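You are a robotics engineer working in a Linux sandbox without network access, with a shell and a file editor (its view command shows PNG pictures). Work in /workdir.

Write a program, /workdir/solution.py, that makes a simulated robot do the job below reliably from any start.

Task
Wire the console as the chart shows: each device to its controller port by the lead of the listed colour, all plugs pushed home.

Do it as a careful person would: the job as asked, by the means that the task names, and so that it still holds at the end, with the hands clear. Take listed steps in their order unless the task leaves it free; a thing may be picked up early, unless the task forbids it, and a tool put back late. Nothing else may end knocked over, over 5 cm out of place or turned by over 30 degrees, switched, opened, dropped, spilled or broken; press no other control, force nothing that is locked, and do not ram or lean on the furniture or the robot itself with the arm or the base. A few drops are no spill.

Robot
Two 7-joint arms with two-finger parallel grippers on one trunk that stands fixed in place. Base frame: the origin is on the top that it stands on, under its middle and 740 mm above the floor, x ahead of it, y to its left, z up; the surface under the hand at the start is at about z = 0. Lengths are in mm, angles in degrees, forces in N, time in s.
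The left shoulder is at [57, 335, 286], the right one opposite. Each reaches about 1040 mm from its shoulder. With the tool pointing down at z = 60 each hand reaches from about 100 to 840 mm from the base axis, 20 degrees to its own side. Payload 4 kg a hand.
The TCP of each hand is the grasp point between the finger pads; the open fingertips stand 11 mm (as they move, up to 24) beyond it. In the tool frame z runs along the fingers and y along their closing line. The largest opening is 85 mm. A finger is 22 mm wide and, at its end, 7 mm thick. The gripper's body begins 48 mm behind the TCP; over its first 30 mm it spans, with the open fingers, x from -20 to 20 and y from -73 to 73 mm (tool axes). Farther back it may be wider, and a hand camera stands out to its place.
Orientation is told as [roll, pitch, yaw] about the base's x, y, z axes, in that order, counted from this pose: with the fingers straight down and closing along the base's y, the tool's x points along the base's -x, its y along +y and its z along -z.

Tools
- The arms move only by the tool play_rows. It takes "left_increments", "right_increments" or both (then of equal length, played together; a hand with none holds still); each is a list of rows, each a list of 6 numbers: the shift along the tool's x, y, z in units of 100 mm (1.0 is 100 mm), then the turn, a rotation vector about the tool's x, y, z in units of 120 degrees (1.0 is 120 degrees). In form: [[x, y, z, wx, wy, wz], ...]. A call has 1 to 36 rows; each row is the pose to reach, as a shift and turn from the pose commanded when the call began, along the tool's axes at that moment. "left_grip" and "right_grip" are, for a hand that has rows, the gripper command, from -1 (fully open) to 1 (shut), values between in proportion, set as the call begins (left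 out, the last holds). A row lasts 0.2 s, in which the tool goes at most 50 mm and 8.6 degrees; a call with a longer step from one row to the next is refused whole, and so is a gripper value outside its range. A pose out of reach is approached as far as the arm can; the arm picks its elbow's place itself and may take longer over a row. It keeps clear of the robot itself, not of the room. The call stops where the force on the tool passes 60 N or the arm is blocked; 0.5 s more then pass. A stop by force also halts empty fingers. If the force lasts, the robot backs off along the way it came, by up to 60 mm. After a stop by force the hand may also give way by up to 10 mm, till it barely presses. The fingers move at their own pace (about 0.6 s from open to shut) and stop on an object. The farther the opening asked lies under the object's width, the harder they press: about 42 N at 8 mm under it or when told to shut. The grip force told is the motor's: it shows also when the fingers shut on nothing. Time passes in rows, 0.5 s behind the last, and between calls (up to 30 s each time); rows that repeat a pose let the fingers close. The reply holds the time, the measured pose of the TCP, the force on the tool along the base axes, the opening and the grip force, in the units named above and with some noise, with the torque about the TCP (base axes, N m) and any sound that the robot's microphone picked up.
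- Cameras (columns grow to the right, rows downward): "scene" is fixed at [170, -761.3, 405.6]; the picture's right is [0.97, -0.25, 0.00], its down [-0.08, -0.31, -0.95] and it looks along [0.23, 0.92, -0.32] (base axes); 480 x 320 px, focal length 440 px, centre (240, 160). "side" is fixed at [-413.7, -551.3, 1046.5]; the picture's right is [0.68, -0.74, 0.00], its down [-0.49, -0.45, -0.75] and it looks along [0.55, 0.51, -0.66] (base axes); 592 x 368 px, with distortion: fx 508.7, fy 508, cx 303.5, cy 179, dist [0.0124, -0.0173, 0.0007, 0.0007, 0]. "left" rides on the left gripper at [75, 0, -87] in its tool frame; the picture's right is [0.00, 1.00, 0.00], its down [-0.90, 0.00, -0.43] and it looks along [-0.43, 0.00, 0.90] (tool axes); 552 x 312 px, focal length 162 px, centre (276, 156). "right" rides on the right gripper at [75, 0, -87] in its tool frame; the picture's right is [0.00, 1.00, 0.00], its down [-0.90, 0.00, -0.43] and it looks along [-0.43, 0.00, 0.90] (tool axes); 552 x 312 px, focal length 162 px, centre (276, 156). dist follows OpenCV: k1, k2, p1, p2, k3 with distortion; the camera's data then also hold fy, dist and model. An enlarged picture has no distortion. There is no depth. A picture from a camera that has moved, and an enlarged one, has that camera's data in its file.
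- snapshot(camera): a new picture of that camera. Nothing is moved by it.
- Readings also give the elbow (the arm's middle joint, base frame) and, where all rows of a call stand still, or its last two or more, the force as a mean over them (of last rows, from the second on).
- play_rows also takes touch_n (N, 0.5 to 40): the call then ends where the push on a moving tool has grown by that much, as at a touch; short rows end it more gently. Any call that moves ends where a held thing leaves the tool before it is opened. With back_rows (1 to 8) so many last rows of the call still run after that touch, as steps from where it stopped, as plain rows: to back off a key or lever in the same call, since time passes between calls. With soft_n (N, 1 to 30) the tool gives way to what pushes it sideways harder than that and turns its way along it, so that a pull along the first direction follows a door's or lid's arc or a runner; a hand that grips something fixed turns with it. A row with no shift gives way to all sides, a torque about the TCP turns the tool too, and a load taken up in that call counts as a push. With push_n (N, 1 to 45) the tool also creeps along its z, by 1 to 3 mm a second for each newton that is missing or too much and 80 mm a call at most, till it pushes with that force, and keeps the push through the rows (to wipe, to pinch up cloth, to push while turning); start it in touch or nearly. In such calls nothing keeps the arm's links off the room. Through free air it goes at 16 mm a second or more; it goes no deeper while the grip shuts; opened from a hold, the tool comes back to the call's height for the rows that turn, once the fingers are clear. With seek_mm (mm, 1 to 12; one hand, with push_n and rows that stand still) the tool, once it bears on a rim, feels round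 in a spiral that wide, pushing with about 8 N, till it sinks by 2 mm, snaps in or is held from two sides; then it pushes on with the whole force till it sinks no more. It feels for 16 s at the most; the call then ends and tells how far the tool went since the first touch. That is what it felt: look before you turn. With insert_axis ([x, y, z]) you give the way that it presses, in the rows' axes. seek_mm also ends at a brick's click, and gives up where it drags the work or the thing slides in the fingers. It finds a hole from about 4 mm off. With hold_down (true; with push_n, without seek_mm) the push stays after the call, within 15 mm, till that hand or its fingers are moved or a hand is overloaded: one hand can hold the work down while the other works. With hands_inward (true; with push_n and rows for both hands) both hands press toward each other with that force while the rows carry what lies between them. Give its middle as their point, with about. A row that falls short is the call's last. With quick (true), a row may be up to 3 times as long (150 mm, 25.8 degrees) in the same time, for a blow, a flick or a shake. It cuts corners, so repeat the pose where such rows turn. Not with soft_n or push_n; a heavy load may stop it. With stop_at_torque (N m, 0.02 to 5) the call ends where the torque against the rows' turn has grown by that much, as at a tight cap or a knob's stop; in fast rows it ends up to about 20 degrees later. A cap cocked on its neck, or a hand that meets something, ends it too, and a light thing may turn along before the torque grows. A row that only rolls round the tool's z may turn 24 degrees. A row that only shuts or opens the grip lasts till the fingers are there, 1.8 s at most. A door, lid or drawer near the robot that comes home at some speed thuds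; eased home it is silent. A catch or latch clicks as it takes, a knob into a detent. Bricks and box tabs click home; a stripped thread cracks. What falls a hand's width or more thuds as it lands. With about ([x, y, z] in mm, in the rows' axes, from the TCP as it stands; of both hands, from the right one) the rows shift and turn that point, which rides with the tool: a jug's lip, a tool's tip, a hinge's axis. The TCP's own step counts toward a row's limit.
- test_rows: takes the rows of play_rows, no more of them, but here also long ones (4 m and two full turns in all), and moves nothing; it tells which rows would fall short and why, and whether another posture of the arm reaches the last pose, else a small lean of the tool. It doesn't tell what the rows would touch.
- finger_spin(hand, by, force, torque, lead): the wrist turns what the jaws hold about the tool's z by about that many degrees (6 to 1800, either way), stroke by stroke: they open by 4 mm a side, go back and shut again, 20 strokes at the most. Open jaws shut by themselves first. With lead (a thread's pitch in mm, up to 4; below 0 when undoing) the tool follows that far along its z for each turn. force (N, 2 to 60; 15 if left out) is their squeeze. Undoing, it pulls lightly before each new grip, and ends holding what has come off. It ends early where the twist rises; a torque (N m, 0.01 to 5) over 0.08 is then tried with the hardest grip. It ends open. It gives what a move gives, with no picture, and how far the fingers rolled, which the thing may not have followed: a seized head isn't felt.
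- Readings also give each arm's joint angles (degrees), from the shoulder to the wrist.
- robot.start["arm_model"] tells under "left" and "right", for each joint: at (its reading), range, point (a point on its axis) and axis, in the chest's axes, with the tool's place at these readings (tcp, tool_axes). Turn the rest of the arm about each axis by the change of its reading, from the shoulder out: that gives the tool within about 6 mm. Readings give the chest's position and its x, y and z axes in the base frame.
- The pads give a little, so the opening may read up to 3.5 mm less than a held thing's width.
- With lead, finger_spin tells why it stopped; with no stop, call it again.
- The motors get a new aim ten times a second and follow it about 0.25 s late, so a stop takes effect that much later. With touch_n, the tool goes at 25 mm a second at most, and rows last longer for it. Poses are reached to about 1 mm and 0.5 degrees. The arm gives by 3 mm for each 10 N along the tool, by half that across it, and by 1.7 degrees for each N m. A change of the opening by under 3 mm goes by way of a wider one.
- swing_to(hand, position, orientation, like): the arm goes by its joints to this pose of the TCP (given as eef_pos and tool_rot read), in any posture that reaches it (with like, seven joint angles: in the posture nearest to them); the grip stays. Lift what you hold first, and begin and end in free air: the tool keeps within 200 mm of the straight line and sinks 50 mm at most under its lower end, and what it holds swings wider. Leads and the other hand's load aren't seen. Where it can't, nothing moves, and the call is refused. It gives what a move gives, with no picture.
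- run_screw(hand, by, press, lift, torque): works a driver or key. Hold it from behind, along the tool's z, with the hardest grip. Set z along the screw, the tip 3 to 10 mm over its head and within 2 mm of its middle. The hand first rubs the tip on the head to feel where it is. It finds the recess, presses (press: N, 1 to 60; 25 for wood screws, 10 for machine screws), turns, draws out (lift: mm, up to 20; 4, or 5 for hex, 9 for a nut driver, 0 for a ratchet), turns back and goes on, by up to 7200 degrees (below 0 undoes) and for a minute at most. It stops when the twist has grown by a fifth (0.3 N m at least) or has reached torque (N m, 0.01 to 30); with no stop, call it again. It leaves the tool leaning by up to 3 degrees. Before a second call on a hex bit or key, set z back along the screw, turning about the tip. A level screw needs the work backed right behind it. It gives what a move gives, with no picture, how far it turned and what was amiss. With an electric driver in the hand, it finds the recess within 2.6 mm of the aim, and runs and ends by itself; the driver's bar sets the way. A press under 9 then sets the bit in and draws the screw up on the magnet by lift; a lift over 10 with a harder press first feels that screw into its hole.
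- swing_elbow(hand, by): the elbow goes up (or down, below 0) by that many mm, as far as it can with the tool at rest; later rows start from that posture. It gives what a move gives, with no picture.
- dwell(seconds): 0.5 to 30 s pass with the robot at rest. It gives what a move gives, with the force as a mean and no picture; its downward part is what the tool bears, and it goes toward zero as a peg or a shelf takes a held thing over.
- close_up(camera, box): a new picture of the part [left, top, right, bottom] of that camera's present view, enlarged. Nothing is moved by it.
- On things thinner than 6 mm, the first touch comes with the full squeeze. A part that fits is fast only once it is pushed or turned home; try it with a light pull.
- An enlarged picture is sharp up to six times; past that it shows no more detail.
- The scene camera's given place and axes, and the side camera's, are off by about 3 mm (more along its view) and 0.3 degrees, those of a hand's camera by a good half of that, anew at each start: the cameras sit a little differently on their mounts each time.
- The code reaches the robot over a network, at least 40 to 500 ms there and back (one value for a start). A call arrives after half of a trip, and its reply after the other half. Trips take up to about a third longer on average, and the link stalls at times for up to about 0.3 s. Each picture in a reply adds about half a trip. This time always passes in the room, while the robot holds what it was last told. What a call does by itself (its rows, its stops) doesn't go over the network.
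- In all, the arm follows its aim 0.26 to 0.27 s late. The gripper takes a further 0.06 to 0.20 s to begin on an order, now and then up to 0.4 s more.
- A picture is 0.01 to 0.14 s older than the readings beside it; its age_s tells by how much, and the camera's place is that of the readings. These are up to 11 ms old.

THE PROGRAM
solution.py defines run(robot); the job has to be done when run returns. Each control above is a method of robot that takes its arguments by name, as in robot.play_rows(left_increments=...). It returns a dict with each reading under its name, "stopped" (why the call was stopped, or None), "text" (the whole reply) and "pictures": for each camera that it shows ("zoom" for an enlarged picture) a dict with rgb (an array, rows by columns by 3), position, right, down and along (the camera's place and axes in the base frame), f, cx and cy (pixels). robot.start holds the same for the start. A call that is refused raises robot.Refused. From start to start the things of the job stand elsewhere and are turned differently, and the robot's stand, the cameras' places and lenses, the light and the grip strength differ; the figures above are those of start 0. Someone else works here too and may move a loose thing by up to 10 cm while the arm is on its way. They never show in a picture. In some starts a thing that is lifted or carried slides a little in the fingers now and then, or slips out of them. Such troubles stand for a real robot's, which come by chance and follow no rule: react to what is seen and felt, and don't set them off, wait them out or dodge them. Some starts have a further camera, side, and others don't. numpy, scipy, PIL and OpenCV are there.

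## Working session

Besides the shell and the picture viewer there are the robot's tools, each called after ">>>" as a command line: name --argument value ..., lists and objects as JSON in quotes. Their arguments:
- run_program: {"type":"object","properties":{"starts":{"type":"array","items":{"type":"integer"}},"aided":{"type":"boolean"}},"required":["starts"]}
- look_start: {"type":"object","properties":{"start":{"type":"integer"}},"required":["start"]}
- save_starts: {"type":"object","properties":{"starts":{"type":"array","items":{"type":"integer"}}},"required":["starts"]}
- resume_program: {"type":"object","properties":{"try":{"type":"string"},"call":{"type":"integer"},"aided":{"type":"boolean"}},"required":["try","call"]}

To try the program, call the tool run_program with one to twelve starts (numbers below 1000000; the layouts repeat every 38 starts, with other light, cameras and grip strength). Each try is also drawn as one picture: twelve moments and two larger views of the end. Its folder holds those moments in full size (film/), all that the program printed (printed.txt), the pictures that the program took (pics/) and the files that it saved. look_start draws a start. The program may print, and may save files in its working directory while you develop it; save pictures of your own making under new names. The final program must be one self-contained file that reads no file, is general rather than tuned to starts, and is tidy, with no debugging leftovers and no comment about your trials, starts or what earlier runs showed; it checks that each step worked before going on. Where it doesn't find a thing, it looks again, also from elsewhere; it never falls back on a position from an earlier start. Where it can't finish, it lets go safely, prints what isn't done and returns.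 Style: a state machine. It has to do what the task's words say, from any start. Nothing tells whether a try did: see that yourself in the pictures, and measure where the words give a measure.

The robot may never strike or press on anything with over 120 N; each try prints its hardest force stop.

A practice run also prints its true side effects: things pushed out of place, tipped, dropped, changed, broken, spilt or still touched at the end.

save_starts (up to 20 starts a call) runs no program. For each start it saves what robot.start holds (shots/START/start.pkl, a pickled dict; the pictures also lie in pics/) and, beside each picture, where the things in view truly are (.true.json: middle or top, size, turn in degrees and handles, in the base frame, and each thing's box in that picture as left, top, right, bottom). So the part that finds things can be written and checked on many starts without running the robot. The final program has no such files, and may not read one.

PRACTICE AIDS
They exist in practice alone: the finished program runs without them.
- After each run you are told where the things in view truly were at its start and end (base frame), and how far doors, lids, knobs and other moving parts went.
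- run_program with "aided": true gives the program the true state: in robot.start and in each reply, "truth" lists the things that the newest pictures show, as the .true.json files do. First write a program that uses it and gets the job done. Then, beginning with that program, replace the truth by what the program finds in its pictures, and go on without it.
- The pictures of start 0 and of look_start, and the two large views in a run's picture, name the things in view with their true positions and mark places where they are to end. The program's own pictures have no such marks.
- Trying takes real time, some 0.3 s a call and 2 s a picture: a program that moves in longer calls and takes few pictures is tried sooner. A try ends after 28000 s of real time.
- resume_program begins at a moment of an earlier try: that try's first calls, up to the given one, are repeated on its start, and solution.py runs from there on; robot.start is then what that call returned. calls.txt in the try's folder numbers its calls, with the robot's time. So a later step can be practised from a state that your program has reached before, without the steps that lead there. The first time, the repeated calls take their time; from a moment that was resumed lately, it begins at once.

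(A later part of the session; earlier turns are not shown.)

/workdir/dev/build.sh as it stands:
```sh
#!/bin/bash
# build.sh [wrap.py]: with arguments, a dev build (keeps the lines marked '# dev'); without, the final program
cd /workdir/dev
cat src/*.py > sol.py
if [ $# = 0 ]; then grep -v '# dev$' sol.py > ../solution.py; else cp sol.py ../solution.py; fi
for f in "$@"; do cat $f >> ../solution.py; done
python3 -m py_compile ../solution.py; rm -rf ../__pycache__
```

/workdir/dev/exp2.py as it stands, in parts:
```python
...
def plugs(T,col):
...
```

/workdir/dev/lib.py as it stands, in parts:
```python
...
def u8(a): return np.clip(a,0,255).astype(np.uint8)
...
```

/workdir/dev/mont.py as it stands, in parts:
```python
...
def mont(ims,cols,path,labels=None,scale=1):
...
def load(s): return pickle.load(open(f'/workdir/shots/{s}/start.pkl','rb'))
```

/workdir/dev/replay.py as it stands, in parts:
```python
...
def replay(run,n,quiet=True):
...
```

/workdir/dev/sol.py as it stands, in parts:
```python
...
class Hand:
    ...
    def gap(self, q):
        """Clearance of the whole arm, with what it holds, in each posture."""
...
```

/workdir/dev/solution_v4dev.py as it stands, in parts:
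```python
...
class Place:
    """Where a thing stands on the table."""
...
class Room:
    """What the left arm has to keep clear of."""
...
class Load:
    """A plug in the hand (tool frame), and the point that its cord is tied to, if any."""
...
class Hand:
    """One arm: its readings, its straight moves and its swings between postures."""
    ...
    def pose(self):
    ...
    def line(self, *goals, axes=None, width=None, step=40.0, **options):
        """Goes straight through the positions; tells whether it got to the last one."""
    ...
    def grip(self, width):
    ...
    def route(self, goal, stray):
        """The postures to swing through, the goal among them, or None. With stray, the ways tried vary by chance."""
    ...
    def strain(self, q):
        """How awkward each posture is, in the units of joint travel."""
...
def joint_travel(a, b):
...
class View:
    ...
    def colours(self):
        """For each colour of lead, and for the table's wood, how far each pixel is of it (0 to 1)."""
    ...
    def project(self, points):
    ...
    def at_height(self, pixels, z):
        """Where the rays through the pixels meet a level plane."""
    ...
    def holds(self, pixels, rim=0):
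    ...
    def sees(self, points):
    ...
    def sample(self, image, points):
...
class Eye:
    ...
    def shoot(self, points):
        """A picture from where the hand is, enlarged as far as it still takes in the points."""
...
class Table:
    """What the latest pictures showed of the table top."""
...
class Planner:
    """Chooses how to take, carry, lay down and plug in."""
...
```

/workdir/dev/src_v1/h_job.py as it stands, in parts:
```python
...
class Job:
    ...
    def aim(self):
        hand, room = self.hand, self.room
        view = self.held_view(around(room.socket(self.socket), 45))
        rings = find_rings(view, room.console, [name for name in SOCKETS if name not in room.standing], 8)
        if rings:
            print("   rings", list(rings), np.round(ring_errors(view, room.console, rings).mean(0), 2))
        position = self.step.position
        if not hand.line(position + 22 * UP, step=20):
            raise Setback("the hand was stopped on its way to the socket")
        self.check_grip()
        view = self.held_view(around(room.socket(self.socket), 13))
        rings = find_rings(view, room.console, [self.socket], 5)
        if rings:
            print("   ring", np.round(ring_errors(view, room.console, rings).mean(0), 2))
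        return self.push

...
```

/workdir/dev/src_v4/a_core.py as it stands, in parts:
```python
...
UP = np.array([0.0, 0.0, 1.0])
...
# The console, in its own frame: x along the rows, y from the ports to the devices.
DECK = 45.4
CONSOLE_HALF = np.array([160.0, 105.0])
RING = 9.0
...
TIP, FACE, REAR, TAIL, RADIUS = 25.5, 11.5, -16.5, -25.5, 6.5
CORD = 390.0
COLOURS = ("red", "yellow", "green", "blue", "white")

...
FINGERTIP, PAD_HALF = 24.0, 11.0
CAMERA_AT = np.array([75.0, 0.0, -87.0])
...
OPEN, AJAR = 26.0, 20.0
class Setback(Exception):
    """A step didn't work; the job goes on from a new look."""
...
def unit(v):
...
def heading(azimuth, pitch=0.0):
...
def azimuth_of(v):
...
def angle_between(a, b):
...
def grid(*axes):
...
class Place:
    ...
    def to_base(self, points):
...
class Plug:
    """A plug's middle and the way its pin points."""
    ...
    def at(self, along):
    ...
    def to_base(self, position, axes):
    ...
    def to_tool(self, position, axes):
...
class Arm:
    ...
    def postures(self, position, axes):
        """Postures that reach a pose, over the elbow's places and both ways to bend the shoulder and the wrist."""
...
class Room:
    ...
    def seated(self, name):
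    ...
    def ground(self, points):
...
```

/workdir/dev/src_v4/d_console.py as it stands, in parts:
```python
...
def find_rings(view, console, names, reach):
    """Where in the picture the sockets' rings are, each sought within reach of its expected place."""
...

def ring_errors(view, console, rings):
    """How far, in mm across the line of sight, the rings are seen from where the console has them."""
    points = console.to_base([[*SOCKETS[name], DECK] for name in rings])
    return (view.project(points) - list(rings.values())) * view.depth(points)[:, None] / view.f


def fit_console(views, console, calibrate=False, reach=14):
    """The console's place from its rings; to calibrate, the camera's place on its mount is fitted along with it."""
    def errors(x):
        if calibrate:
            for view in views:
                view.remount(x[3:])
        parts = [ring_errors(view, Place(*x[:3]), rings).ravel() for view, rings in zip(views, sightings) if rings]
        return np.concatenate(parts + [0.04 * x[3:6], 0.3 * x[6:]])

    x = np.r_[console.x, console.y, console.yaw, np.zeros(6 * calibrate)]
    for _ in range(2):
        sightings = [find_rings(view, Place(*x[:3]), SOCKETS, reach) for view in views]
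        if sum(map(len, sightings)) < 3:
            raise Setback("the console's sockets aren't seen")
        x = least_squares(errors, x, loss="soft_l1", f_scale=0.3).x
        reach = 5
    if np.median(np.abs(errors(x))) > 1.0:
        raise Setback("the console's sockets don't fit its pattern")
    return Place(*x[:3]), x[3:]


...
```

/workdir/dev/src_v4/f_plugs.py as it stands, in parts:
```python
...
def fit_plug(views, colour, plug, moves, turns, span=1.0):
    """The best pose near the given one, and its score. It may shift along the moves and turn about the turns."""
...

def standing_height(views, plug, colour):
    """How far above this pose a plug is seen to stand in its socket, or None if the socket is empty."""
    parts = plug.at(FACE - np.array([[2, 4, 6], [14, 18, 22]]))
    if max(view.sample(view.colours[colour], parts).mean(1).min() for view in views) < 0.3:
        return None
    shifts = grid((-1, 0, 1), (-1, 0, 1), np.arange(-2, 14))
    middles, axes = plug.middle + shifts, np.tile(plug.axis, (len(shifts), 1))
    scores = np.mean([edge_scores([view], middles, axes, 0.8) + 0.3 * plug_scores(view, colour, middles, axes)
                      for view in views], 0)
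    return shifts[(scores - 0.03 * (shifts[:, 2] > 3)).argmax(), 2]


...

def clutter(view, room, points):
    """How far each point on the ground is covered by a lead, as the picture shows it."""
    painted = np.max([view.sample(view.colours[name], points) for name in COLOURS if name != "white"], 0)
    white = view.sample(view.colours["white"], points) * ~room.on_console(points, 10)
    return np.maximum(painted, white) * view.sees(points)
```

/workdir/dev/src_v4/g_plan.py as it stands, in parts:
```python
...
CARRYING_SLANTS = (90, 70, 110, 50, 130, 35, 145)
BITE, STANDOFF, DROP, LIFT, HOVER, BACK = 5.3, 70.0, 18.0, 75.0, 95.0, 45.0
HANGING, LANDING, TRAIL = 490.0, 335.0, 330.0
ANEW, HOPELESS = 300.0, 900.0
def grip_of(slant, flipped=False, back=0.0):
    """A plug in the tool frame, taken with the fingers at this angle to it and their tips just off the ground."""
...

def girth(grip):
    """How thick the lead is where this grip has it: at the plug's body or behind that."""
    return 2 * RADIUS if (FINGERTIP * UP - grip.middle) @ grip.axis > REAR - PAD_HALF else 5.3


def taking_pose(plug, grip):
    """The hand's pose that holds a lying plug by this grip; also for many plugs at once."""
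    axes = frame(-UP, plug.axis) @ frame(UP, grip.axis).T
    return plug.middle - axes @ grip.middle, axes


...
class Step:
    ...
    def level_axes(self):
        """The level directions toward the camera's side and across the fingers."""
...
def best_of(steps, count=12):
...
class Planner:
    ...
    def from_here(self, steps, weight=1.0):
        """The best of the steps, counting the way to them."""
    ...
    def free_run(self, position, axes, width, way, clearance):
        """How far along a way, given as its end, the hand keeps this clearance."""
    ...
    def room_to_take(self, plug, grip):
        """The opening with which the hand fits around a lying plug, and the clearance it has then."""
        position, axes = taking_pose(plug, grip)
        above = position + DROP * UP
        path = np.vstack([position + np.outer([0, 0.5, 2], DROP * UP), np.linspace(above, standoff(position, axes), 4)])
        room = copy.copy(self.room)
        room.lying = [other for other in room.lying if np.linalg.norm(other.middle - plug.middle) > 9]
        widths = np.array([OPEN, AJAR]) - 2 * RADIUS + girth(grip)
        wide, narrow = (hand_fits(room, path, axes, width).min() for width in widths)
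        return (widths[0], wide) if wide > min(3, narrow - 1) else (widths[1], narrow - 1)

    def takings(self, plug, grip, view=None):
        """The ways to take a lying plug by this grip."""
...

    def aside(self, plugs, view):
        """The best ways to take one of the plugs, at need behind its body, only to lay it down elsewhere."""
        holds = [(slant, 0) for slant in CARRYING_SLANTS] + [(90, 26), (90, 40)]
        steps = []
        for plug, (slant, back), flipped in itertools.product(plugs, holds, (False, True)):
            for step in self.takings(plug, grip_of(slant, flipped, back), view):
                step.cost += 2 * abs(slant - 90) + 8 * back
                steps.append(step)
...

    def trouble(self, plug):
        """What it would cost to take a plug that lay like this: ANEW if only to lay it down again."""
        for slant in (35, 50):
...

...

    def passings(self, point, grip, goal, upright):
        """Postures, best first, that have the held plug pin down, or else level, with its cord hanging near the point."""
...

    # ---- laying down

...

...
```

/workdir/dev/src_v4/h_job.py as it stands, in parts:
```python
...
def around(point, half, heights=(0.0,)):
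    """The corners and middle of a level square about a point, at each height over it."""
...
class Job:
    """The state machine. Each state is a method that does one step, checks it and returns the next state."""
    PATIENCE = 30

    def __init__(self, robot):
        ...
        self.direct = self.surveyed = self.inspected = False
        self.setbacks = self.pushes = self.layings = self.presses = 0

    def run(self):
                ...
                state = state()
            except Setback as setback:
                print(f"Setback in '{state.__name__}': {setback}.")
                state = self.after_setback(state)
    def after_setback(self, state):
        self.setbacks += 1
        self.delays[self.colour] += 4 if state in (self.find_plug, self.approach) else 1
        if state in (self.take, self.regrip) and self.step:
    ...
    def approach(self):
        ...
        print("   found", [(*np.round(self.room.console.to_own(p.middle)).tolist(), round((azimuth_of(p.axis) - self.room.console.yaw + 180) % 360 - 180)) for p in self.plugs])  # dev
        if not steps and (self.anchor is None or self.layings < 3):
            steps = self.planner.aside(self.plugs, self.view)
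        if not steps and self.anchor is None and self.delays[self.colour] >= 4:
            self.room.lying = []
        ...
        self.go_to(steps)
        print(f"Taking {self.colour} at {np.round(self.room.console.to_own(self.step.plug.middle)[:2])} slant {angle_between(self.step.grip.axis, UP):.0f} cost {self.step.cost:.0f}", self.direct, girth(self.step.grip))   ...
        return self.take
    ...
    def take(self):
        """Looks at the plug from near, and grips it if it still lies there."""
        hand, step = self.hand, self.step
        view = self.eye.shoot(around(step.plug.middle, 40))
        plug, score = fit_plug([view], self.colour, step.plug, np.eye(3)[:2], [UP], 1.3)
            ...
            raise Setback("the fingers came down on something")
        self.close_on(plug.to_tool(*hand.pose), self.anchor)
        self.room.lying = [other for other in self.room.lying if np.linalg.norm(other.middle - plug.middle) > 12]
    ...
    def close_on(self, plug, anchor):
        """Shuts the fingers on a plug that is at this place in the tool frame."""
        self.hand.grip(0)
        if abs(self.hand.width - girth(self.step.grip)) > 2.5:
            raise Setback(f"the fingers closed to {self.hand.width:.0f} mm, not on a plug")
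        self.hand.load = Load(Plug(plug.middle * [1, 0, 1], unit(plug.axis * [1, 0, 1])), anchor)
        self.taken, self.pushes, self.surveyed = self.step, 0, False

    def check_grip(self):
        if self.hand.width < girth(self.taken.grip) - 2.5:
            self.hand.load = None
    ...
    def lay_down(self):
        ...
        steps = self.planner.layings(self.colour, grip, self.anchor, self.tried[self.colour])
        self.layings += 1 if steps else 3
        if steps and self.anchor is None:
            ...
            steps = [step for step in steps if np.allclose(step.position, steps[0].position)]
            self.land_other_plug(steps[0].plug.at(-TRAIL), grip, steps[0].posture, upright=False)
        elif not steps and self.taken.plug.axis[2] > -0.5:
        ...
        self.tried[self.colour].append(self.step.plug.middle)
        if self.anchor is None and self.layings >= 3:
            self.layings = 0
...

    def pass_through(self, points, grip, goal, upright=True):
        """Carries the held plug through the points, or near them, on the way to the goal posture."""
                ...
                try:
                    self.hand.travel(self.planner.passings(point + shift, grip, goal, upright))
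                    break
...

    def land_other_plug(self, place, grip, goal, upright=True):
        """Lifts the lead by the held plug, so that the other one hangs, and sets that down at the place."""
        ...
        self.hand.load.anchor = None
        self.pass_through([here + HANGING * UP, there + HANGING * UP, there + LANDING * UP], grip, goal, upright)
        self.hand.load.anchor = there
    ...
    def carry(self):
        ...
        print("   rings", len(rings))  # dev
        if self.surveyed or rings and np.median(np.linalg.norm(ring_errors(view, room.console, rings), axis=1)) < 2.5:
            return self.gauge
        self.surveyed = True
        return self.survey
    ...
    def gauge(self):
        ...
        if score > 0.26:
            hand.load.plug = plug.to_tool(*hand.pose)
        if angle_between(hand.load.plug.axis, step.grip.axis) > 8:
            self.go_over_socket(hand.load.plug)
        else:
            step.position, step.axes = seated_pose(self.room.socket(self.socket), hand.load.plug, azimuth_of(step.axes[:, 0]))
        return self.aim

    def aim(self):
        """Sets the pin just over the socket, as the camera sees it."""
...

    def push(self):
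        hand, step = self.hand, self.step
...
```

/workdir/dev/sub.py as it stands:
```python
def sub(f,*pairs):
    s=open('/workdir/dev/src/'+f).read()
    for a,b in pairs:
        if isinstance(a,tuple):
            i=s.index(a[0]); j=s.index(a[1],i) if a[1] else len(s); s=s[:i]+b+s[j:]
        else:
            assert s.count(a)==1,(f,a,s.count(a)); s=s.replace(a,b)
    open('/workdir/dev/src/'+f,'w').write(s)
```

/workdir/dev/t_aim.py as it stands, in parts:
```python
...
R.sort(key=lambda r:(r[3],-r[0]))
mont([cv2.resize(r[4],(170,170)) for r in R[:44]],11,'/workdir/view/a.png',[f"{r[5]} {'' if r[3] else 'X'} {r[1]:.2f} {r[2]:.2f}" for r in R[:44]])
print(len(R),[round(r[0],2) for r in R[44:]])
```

```bash
cd /workdir/dev; cat > e1.py <<'E'
from sub import sub
sub('d_console.py',
 ("if sum(map(len, sightings)) < 3:","if min(map(len, sightings)) < 3:"),
 ('''def ring_errors(''','''def is_covered(view, hole):
    """Whether something of another colour is seen across a socket's ring."""
    tones = view.sample(view.tones, hole + np.multiply.outer([5, 6.5, 8], heading(np.arange(0, 360, 10)))).reshape(-1, 3)
    hues = tones - tones.mean(1, keepdims=True)
    return (np.linalg.norm(hues - np.median(hues, 0), axis=1) > 0.22).mean() > 0.1


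def ring_errors('''))
sub('f_plugs.py',
 (('def standing_height','    shifts = grid((-1, 0, 1), (-1, 0, 1), np.arange(-2, 14))'),'''def is_standing(view, plug, colour):
    """Whether the picture shows a plug's body where it stands when it is home."""
    parts = plug.at(FACE - np.array([[2, 4, 6], [14, 18, 22]]))
    return view.holds(view.project(parts)).all() and view.sample(view.colours[colour], parts).mean(1).min() > 0.3


def standing_height(views, plug, colour):
    """How far above this pose a plug is seen to stand in its socket, or None if the socket is empty."""
    if not any(is_standing(view, plug, colour) for view in views):
        return None
'''),
 ('''def clutter(''','''def trace_cord(view, room, plug, colour, length):
    """Follows the cord back from a lying plug. Yields each place where it lies alone as a plug that is PINCH ahead."""
    point, way = plug.at(TAIL), azimuth_of(-plug.axis)
    for behind in range(10, length + 1, 10):
        point[2] = max(point[2] - 1.5, room.ground(point) + 2)
        ways = way + np.arange(-40, 41, 4)
        ahead = view.sample(view.colours[colour], point + np.multiply.outer([5, 10, 14, 18], heading(ways))).mean(0)
        if ahead.max() < 0.4 or not view.sees(point):
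            return
        way = ways[(ahead - 0.003 * np.abs(ways - way)).argmax()]
        point = point + 10 * heading(way)
        beside = point + np.multiply.outer([-6, 6], heading(way + 90)) + np.multiply.outer([[-8], [0], [8]], heading(way))
        if behind > 10 and clutter(view, room, beside).max() < 0.5:
            yield Plug(point * [1, 1, 0] + (room.ground(point) + RADIUS) * UP - PINCH * heading(way), -heading(way))


def clutter('''))
sub('a_core.py',('CORD = 390.0\n','CORD, PINCH = 390.0, 42.0\n'))
sub('g_plan.py',
 (('def girth(','def taking_pose'),'''def on_cord(grip):
    """Whether this grip has the lead by its cord, behind the plug."""
    return (FINGERTIP * UP - grip.middle) @ grip.axis < REAR - PAD_HALF


def girths(grip):
    """The least and the most that the opening reads with a lead in this grip."""
    return (1.2, 7.0) if on_cord(grip) else (10.5, 15.5)


'''),
 ("np.array([OPEN, AJAR]) - 2 * RADIUS + girth(grip)","np.array([OPEN, AJAR]) - 8 * on_cord(grip)"),
 (('    def aside(','    def trouble'),'''    def aside(self, plugs, view, back=0.0):
        """The best ways to take one of the plugs, or the cord this far behind it, only to lay it down elsewhere."""
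        steps = []
        for plug, slant, flipped in itertools.product(plugs, CARRYING_SLANTS, (False, True)):
            for step in self.takings(plug, grip_of(slant, flipped, back), view):
                step.cost += 2 * abs(slant - 90)
                steps.append(step)
        return self.from_here(steps, 0.3)

    def pinches(self, plugs, colour, view, length):
        """The best ways to take the cord within this length of one of the plugs."""
        steps = []
        for plug in plugs:
            for step in self.aside(list(trace_cord(view, self.room, plug, colour, length))[::2], view, PINCH):
                step.cost += ANEW + np.linalg.norm(step.plug.middle - plug.middle)
                steps.append(step)
        return best_of(steps)

'''),
 (('    def passings(','    # ---- laying down'),'''    def passings(self, point, grip, goal, pitch):
        """Postures, best first, in which the held plug's cord hangs near the point; the plug is best at this pitch."""
        found, costs = [], []
        for side, tilt in grid(np.arange(0, 360, 20), (PIN_DOWN, -45, 0)):
            level = np.cos(np.radians(tilt))
            plug = Plug(point + (30 + 20 * level) * heading(side) + (FACE + 64 * level) * UP, heading(side, tilt))
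            found.append(self.hand.arm.postures(*taking_pose(plug, grip)))
            costs += [3 * abs(tilt - pitch)] * len(found[-1])
        q = np.vstack(found)
        if not len(q):
            return q
        order = np.argsort(np.hypot(joint_travel(q, self.hand.joints), joint_travel(q, goal)) + self.hand.strain(q) + costs)
        return q[order[self.hand.gap(q)[order] > 20]][:6]

'''),
 ("HANGING, LANDING, TRAIL = 490.0, 335.0, 330.0","HANGING, LANDING, TRAIL, PIN_DOWN = 490.0, 335.0, 330.0, -89.0"))
sub('h_job.py',
 ("    PATIENCE = 30\n","    PATIENCE, LAYINGS = 30, 5\n"),
 ("self.setbacks = self.pushes = self.layings = self.presses = 0","self.setbacks = self.pushes = self.sweeps = self.layings = self.presses = 0"),
 ('''            except Setback as setback:
''','''            except Exception as setback:
                isinstance(setback, Setback) or __import__("traceback").print_exc(file=__import__("sys").stdout)  # dev
'''),
 ("4 if state in (self.find_plug, self.approach) else 1","4 if state in (self.find_plug, self.approach, self.lay_down) else 1"),
 (('        if not steps and (self.anchor is None or self.layings < 3):','        if not steps and self.anchor is None and self.delays'),'''        if not steps and self.layings < self.LAYINGS:
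            steps = self.planner.aside(self.plugs, self.view)
            if not steps or steps[0].cost > ANEW:
                length = 160 if self.anchor is None else 50
                steps = best_of(steps + self.planner.pinches(self.plugs, self.colour, self.view, length))
'''),
 ("self.direct, girth(self.step.grip))","self.direct, 'CORD' * int(on_cord(self.step.grip)))"),
 (('        hand, step = self.hand, self.step\n        view = self.eye.shoot(around(step.plug.middle, 40))','        self.close_on(plug.to_tool'),'''        hand, step, plug = self.hand, self.step, self.step.plug
        if not on_cord(step.grip):
            plug, score = fit_plug([self.eye.shoot(around(plug.middle, 40))], self.colour, plug, np.eye(3)[:2], [UP], 1.3)
            print("   near", round(score, 2), np.round(plug.middle - step.plug.middle, 1)[:2], np.round(angle_between(plug.axis, step.plug.axis)))  # dev
            if score < 0.6:
                raise Setback(f"the {self.colour} plug isn't where it was seen")
        position, axes = taking_pose(plug, step.grip)
        if not hand.line(position + DROP * UP, axes=axes, width=step.width, step=5, touch_n=8):
            raise Setback("the hand was stopped on its way to the plug")
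        on_cord(step.grip) and self.eye.shoot(around(plug.middle, 70))  # dev
        drift = (hand.pose[0] - position) * [1, 1, 0]
        hand.line(position - drift - 2 * on_cord(step.grip) * UP, touch_n=6, step=3)
        if hand.pose[0][2] - position[2] > 2.5:
            raise Setback("the fingers came down on something")
'''),
 ('''        if abs(self.hand.width - girth(self.step.grip)) > 2.5:
''','''        least, most = girths(self.step.grip)
        if not least < self.hand.width < most:
'''),
 ("self.taken, self.pushes, self.surveyed = self.step, 0, False","self.taken, self.pushes, self.surveyed = self.step, 0, False"),
 ("if self.hand.width < girth(self.taken.grip) - 2.5:","if self.hand.width < girths(self.taken.grip)[0]:"),
 ("self.layings += 1 if steps else 3","self.layings += 1 if steps else self.LAYINGS"),
 ("steps[0].posture, upright=False)","steps[0].posture, pitch=0)"),
 ("if self.anchor is None and self.layings >= 3:","if self.anchor is None and self.layings >= self.LAYINGS:"),
 ("def pass_through(self, points, grip, goal, upright=True):","def pass_through(self, points, grip, goal, pitch=PIN_DOWN):"),
 ("point + shift, grip, goal, upright))","point + shift, grip, goal, pitch))"),
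 ("def land_other_plug(self, place, grip, goal, upright=True):","def land_other_plug(self, place, grip, goal, pitch=PIN_DOWN):"),
 ("there + LANDING * UP], grip, goal, upright)","there + LANDING * UP], grip, goal, pitch)"),
 (('        if self.surveyed or rings and np.median','        self.surveyed = True'),'''        if rings:
            in_place = np.median(np.linalg.norm(ring_errors(view, room.console, rings), axis=1)) < 2.5
        else:
            in_place = any(is_standing(view, room.seated(name), colour)
                           for name, colour in room.standing.items() if colour != "white")
        if in_place or self.surveyed:
            return self.gauge
'''),
 ('''            hand.load.plug = plug.to_tool(*hand.pose)
''','''            hand.load.plug = plug.to_tool(*hand.pose)
        elif self.pushes:
            raise Setback("it can't be seen how the plug sits in the fingers")
'''),
 (('    def aim(self):','    def push(self):'),'''    def lower(self):
        """Brings the pin down to just over the socket."""
        hand, step = self.hand, self.step
        if not (hand.line(step.position + 50 * UP, axes=step.axes, step=25)
                and hand.line(step.position + 21 * UP, step=5, touch_n=6)):
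            hand.line(step.position + HOVER * UP, step=25)
            raise Setback("the hand was stopped on its way to the socket")
        self.sweeps = 0
        return self.aim

    def aim(self):
        """Lines the pin up with the hole as the camera sees it, and looks whether a cord is in the way."""
        hand, room, step = self.hand, self.room, self.step
        self.check_grip()
        view = self.eye.shoot(around(room.socket(self.socket), 13, (0, 25)))
        ring = find_rings(view, room.console, [self.socket], 5)
        forward, sideways = step.level_axes
        socket = room.socket(self.socket)
        self.hole = view.at_height(ring[self.socket], DECK) if ring else socket
        error = (socket - hand.load.plug.to_base(*hand.pose).at(TIP)) * [1, 1, 0] + 0.3 * forward
        step.position[:2] = (hand.aim[0] + error + (self.hole - socket) @ sideways * sideways)[:2]
        print("   ring", ring and np.round(step.level_axes @ (self.hole - socket), 1))  # dev
        sweeps_due = 2 if is_covered(view, self.hole) else 1 if self.pushes or not ring else 0
        return self.sweep if self.sweeps < sweeps_due else self.feel

    def sweep(self):
        """Pushes any cord off the socket with the pin, farther each time."""
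        hand, step = self.hand, self.step
        forward, sideways = step.level_axes
        level = step.position + (TIP - FACE) * UP
        start = (-7 if self.sweeps else 7) * forward
        hand.line(level + start + 7 * UP, axes=step.axes, step=10)
        hand.line(level + start - 3 * UP, touch_n=3, step=2)
        level[2] = min(hand.pose[0][2], level[2] + 1.5) + 0.7
        hand.line(level + start)
        goals, reach = [], 18 + 10 * (self.sweeps + self.pushes)
        for way in (-unit(start), sideways, -sideways, unit(start)):
            goals += [self.planner.free_run(level, step.axes, 2 * RADIUS, reach * way, 1.5)] * 2 + [level]
        hand.line(*goals, step=12, touch_n=8)
        print("   swept", bool(hand.reply["stopped"]))  # dev
        hand.line(hand.aim[0] + 7 * UP, *[step.position + 21 * UP] * 2, axes=step.axes)
        self.sweeps += 1
        return self.aim

    def feel(self):
        """Sets the pin down lightly. If it meets the hole's rim, its line of sight tells how far off it is."""
        hand, step = self.hand, self.step
        above = step.position + 18 * UP
        hand.line(above, above, axes=step.axes, step=10)
        missed = hand.line(step.position + 1 * UP, step=2, touch_n=3)
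        position, axes = hand.pose
        tip, camera = hand.load.plug.to_base(position, axes).at(TIP), position + axes @ CAMERA_AT
        spot = camera + (tip - camera) * (RIM - camera[2]) / (tip[2] - camera[2])
        print("   feel", round(DECK - tip[2], 1), np.round(step.level_axes @ (self.hole - spot), 1) if tip[2] > DECK - 3 else "", "MISSED" * int(missed))  # dev
        if missed or tip[2] > DECK + 3:
            return self.draw_back
        if tip[2] > DECK - 3:
            shift = np.clip((self.hole - spot) @ step.level_axes[0], -2, 3.5) * step.level_axes[0]
            hand.line(position + 5 * UP, *[position + 5 * UP + shift] * 2)
        return self.push

'''),
 ("azimuth_of(step.axes[:, 0]))\n        return self.aim","azimuth_of(step.axes[:, 0]))\n        return self.lower"))
sub('a_core.py',('DECK = 45.4\n','DECK, RIM = 45.4, 44.0\n'))
E
python e1.py && ./build.sh wrap.py && grep -n "girth(" src/*; cat t_lay.py | head -30
```

```text
from lib import *
from replay import replay
import sys,re
run=sys.argv[1]
T=open(f'/workdir/runs/{run}/printed.txt').read().split('\n')
ns=[]
for i,l in enumerate(T):
    if 'Taking' in l and 'False' in l: ns.append(int(re.search(r'\[(\d+)\]',[x for x in T[i:] if x.startswith('   [')][4])[1]))
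for n in ns[:3]:
    M,j,L=replay(run,n)
    room=Room(); room.__dict__.update(j.room.__dict__)
    for k in('console','chart','wall'): p=getattr(j.room,k); setattr(room,k,Place(p.x,p.y,p.yaw))
    room.lying=[Plug(p.middle,p.axis) for p in j.room.lying]
    class R: start=L[0][2]
    h=Hand(R,'left',room); h.reply=j.hand.reply; t=Table(); t.shares=j.table.shares
    P=Planner(room,t,h); g=j.step.grip; g=Plug(g.middle,g.axis); h.load=Load(g,j.anchor)
    t0=time.time(); S=P.layings(j.colour,g,j.anchor,[])
    c=room.console
    print(n,j.colour,'anchor',j.anchor is not None,'from',c.to_own(j.step.plug.middle),round(time.time()-t0,1),[(c.to_own(s.plug.middle)[:2].round().tolist(),round(float(azimuth_of(s.plug.axis)-c.yaw)%360),round(s.cost)) for s in S[:12:4]])
    if S and j.anchor is None:
        for p in (h.pose[0]*[1,1,0]+HANGING*UP,S[0].plug.at(-TRAIL)*[1,1,0]+HANGING*UP,S[0].plug.at(-TRAIL)*[1,1,0]+LANDING*UP):
            Q=P.passings(p,g,S[0].posture,False); v=next((v for q in Q if (v:=h.route(q,0)) is not None),None)
            print('   ',p,len(Q),None if v is None else v.round().tolist())
            if v is not None: h.reply={**h.reply,'left_joint angles':v[-1],'left_eef_pos':h.arm.forward(v[-1])[0][0]}
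        print('   ',h.route(S[0].posture,0))
```

```bash
cd /workdir/dev; python - <<'E'
from sub import sub
sub('h_job.py',("18 + 10 * (self.sweeps + self.pushes)","18 + 10 * min(self.sweeps + self.pushes, 2)"),("hand.line(*goals, step=12, touch_n=8)","hand.line(*goals, step=15, touch_n=8)"))
E
./build.sh wrap.py; cat >> lib.py <<'E'
def revive(j,L):
    """new-code objects from a replayed job"""
    room=Room(); room.__dict__.update(j.room.__dict__)
    for k in('console','chart','wall'): p=getattr(j.room,k); setattr(room,k,Place(p.x,p.y,p.yaw))
    room.lying=[Plug(p.middle,p.axis) for p in j.room.lying]
    class R: start=L[0][2]
    h=Hand(R,'left',room); h.reply=j.hand.reply; t=Table(); t.shares=j.table.shares
    return room,h,Planner(room,t,h)
E
cat > t_pin.py <<'E'
from lib import *
from replay import replay
I=[];N=[]
for a in sys.argv[1:]:
    run,n=a.split(':'); M,j,L=replay(run,int(n)); room,h,P=revive(j,L)
    v=j.view; plugs=[Plug(p.middle,p.axis) for p in j.plugs]; im=u8(v.rgb).copy(); k=4
    im=cv2.resize(im,None,fx=k,fy=k)
    for p in plugs:
        for pc in trace_cord(v,room,p,j.colour,160):
            x=pc.at(-PINCH); x[2]=2; cv2.circle(im,tuple(np.int32(k*v.project(x)+k/2)),4,(255,0,255),-1)
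    t=time.time(); A=P.aside(plugs,v); t1=time.time(); S=P.pinches(plugs,j.colour,v,160)
    print(a,[round(s.cost) for s in A[:3]],round(t1-t,1),round(time.time()-t1,1),[(round(s.cost),round(angle_between(s.grip.axis,UP)),round(s.width)) for s in S[:12:2]])
    for s in S[:1]:
        pts=s.position+grid((-11,11),(-s.width/2-7,-s.width/2,s.width/2,s.width/2+7),(24,))@s.axes.T
        for x in pts: cv2.circle(im,tuple(np.int32(k*v.project(x)+k/2)),3,(0,255,255),-1)
    c=np.int32(k*v.project(plugs[0].at(-60))); im=np.pad(im,((300,300),(300,300),(0,0)))[c[1]:c[1]+600,c[0]:c[0]+600]
    I.append(im);N.append(a)
mont(I,4,'/workdir/view/a.png',N)
E
python t_pin.py 013_start22:79 013_start22:360 013_start9:299 013_start9:323
```

```text
013_start22:79 [] 0.3 0.0 []
013_start22:360 [] 0.3 5.8 [(452, 90, 18), (468, 90, 18), (474, 90, 18), (484, 90, 18), (487, 90, 18), (491, 90, 18)]
013_start9:299 [] 0.4 3.7 [(405, 90, 18), (407, 90, 18), (410, 90, 18), (417, 90, 18), (418, 90, 18), (424, 90, 18)]
013_start9:323 [] 0.3 4.4 [(425, 90, 18), (429, 90, 18), (442, 90, 18), (444, 90, 18), (446, 90, 18), (458, 90, 18)]
```

View /workdir/view/a.png

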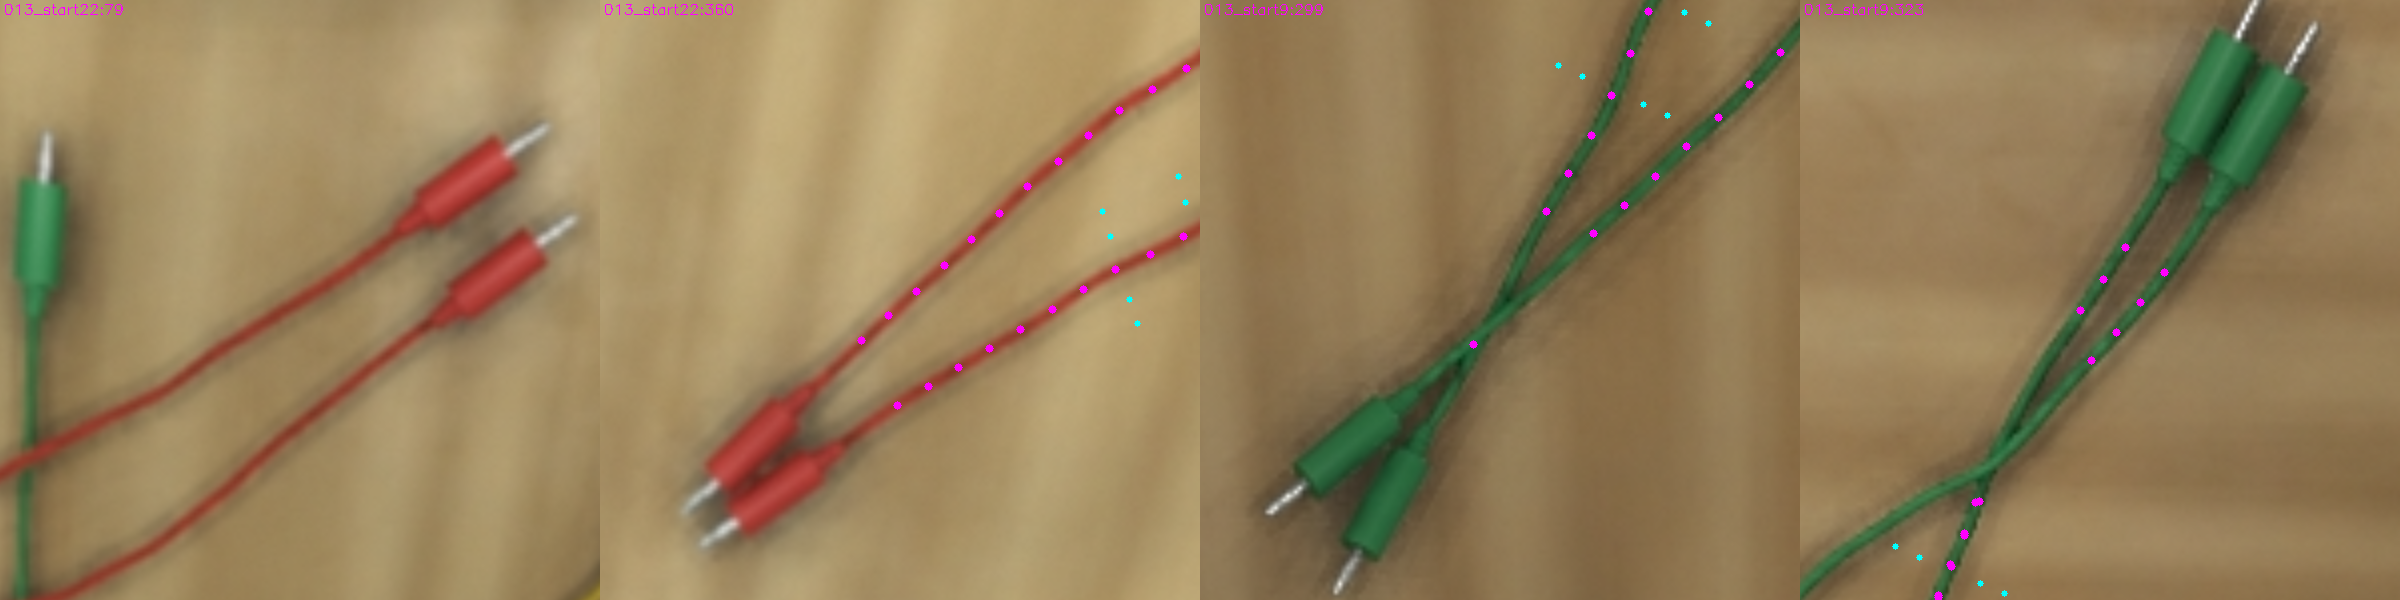

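```bash
cd /workdir/dev; sed -i "s/    v=j.view; plugs/    j.colour=max(COLOURS,key=lambda c:j.view.sample(j.view.colours[c],j.plugs[0].middle[None])[0])\n    v=j.view; plugs/" t_pin.py; python t_pin.py 013_start22:79 013_start22:157; cat > t_pass.py <<'E'
from lib import *
from replay import replay
for run,n,pts,pitch in (('013_start14',232,[[289,181,490],[304,358,490],[304,358,335]],0),('013_start1',222,[[18,172,490],[212,256,490],[212,256,335]],PIN_DOWN)):
    M,j,L=replay(run,n); room,h,P=revive(j,L); g=j.step.grip; g=Plug(g.middle,g.axis); h.load=Load(g,None)
    for p in pts:
        t=time.time(); Q=P.passings(np.array(p,float),g,h.joints,pitch); v=next((v for q in Q if (v:=h.route(q,0)) is not None),None)
        print(p,len(Q),None if v is None else v.round().tolist(),round(time.time()-t,1))
        if v is not None: h.reply={**h.reply,'left_joint angles':v[-1],'left_eef_pos':h.arm.forward(v[-1])[0][0]}
E
python t_pass.py
```

```text
013_start22:79 [] 0.3 5.3 [(371, 70, 18), (391, 70, 18), (411, 70, 18), (423, 90, 18), (425, 90, 18), (430, 90, 18)]
013_start22:157 [] 0.3 5.3 [(417, 70, 18), (418, 70, 18), (419, 70, 18), (437, 70, 18), (438, 70, 18), (439, 70, 18)]
[289, 181, 490] 6 [[26.0, -11.0, -42.0, 119.0, -153.0, -74.0, 36.0], [44.0, -25.0, -26.0, 91.0, -149.0, -94.0, 117.0]] 0.2
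[304, 358, 490] 6 [[33.0, -35.0, -12.0, 95.0, -147.0, -95.0, 127.0]] 0.2
[304, 358, 335] 6 [[69.0, -26.0, 37.0, 98.0, -164.0, -103.0, 129.0]] 0.5
[18, 172, 490] 6 None 0.7
[212, 256, 490] 6 None 0.5
[212, 256, 335] 6 [[20.0, 22.0, -74.0, 121.0, -166.0, -83.0, -107.0], [23.0, -6.0, -51.0, 109.0, -160.0, -99.0, -134.0]] 0.5
```

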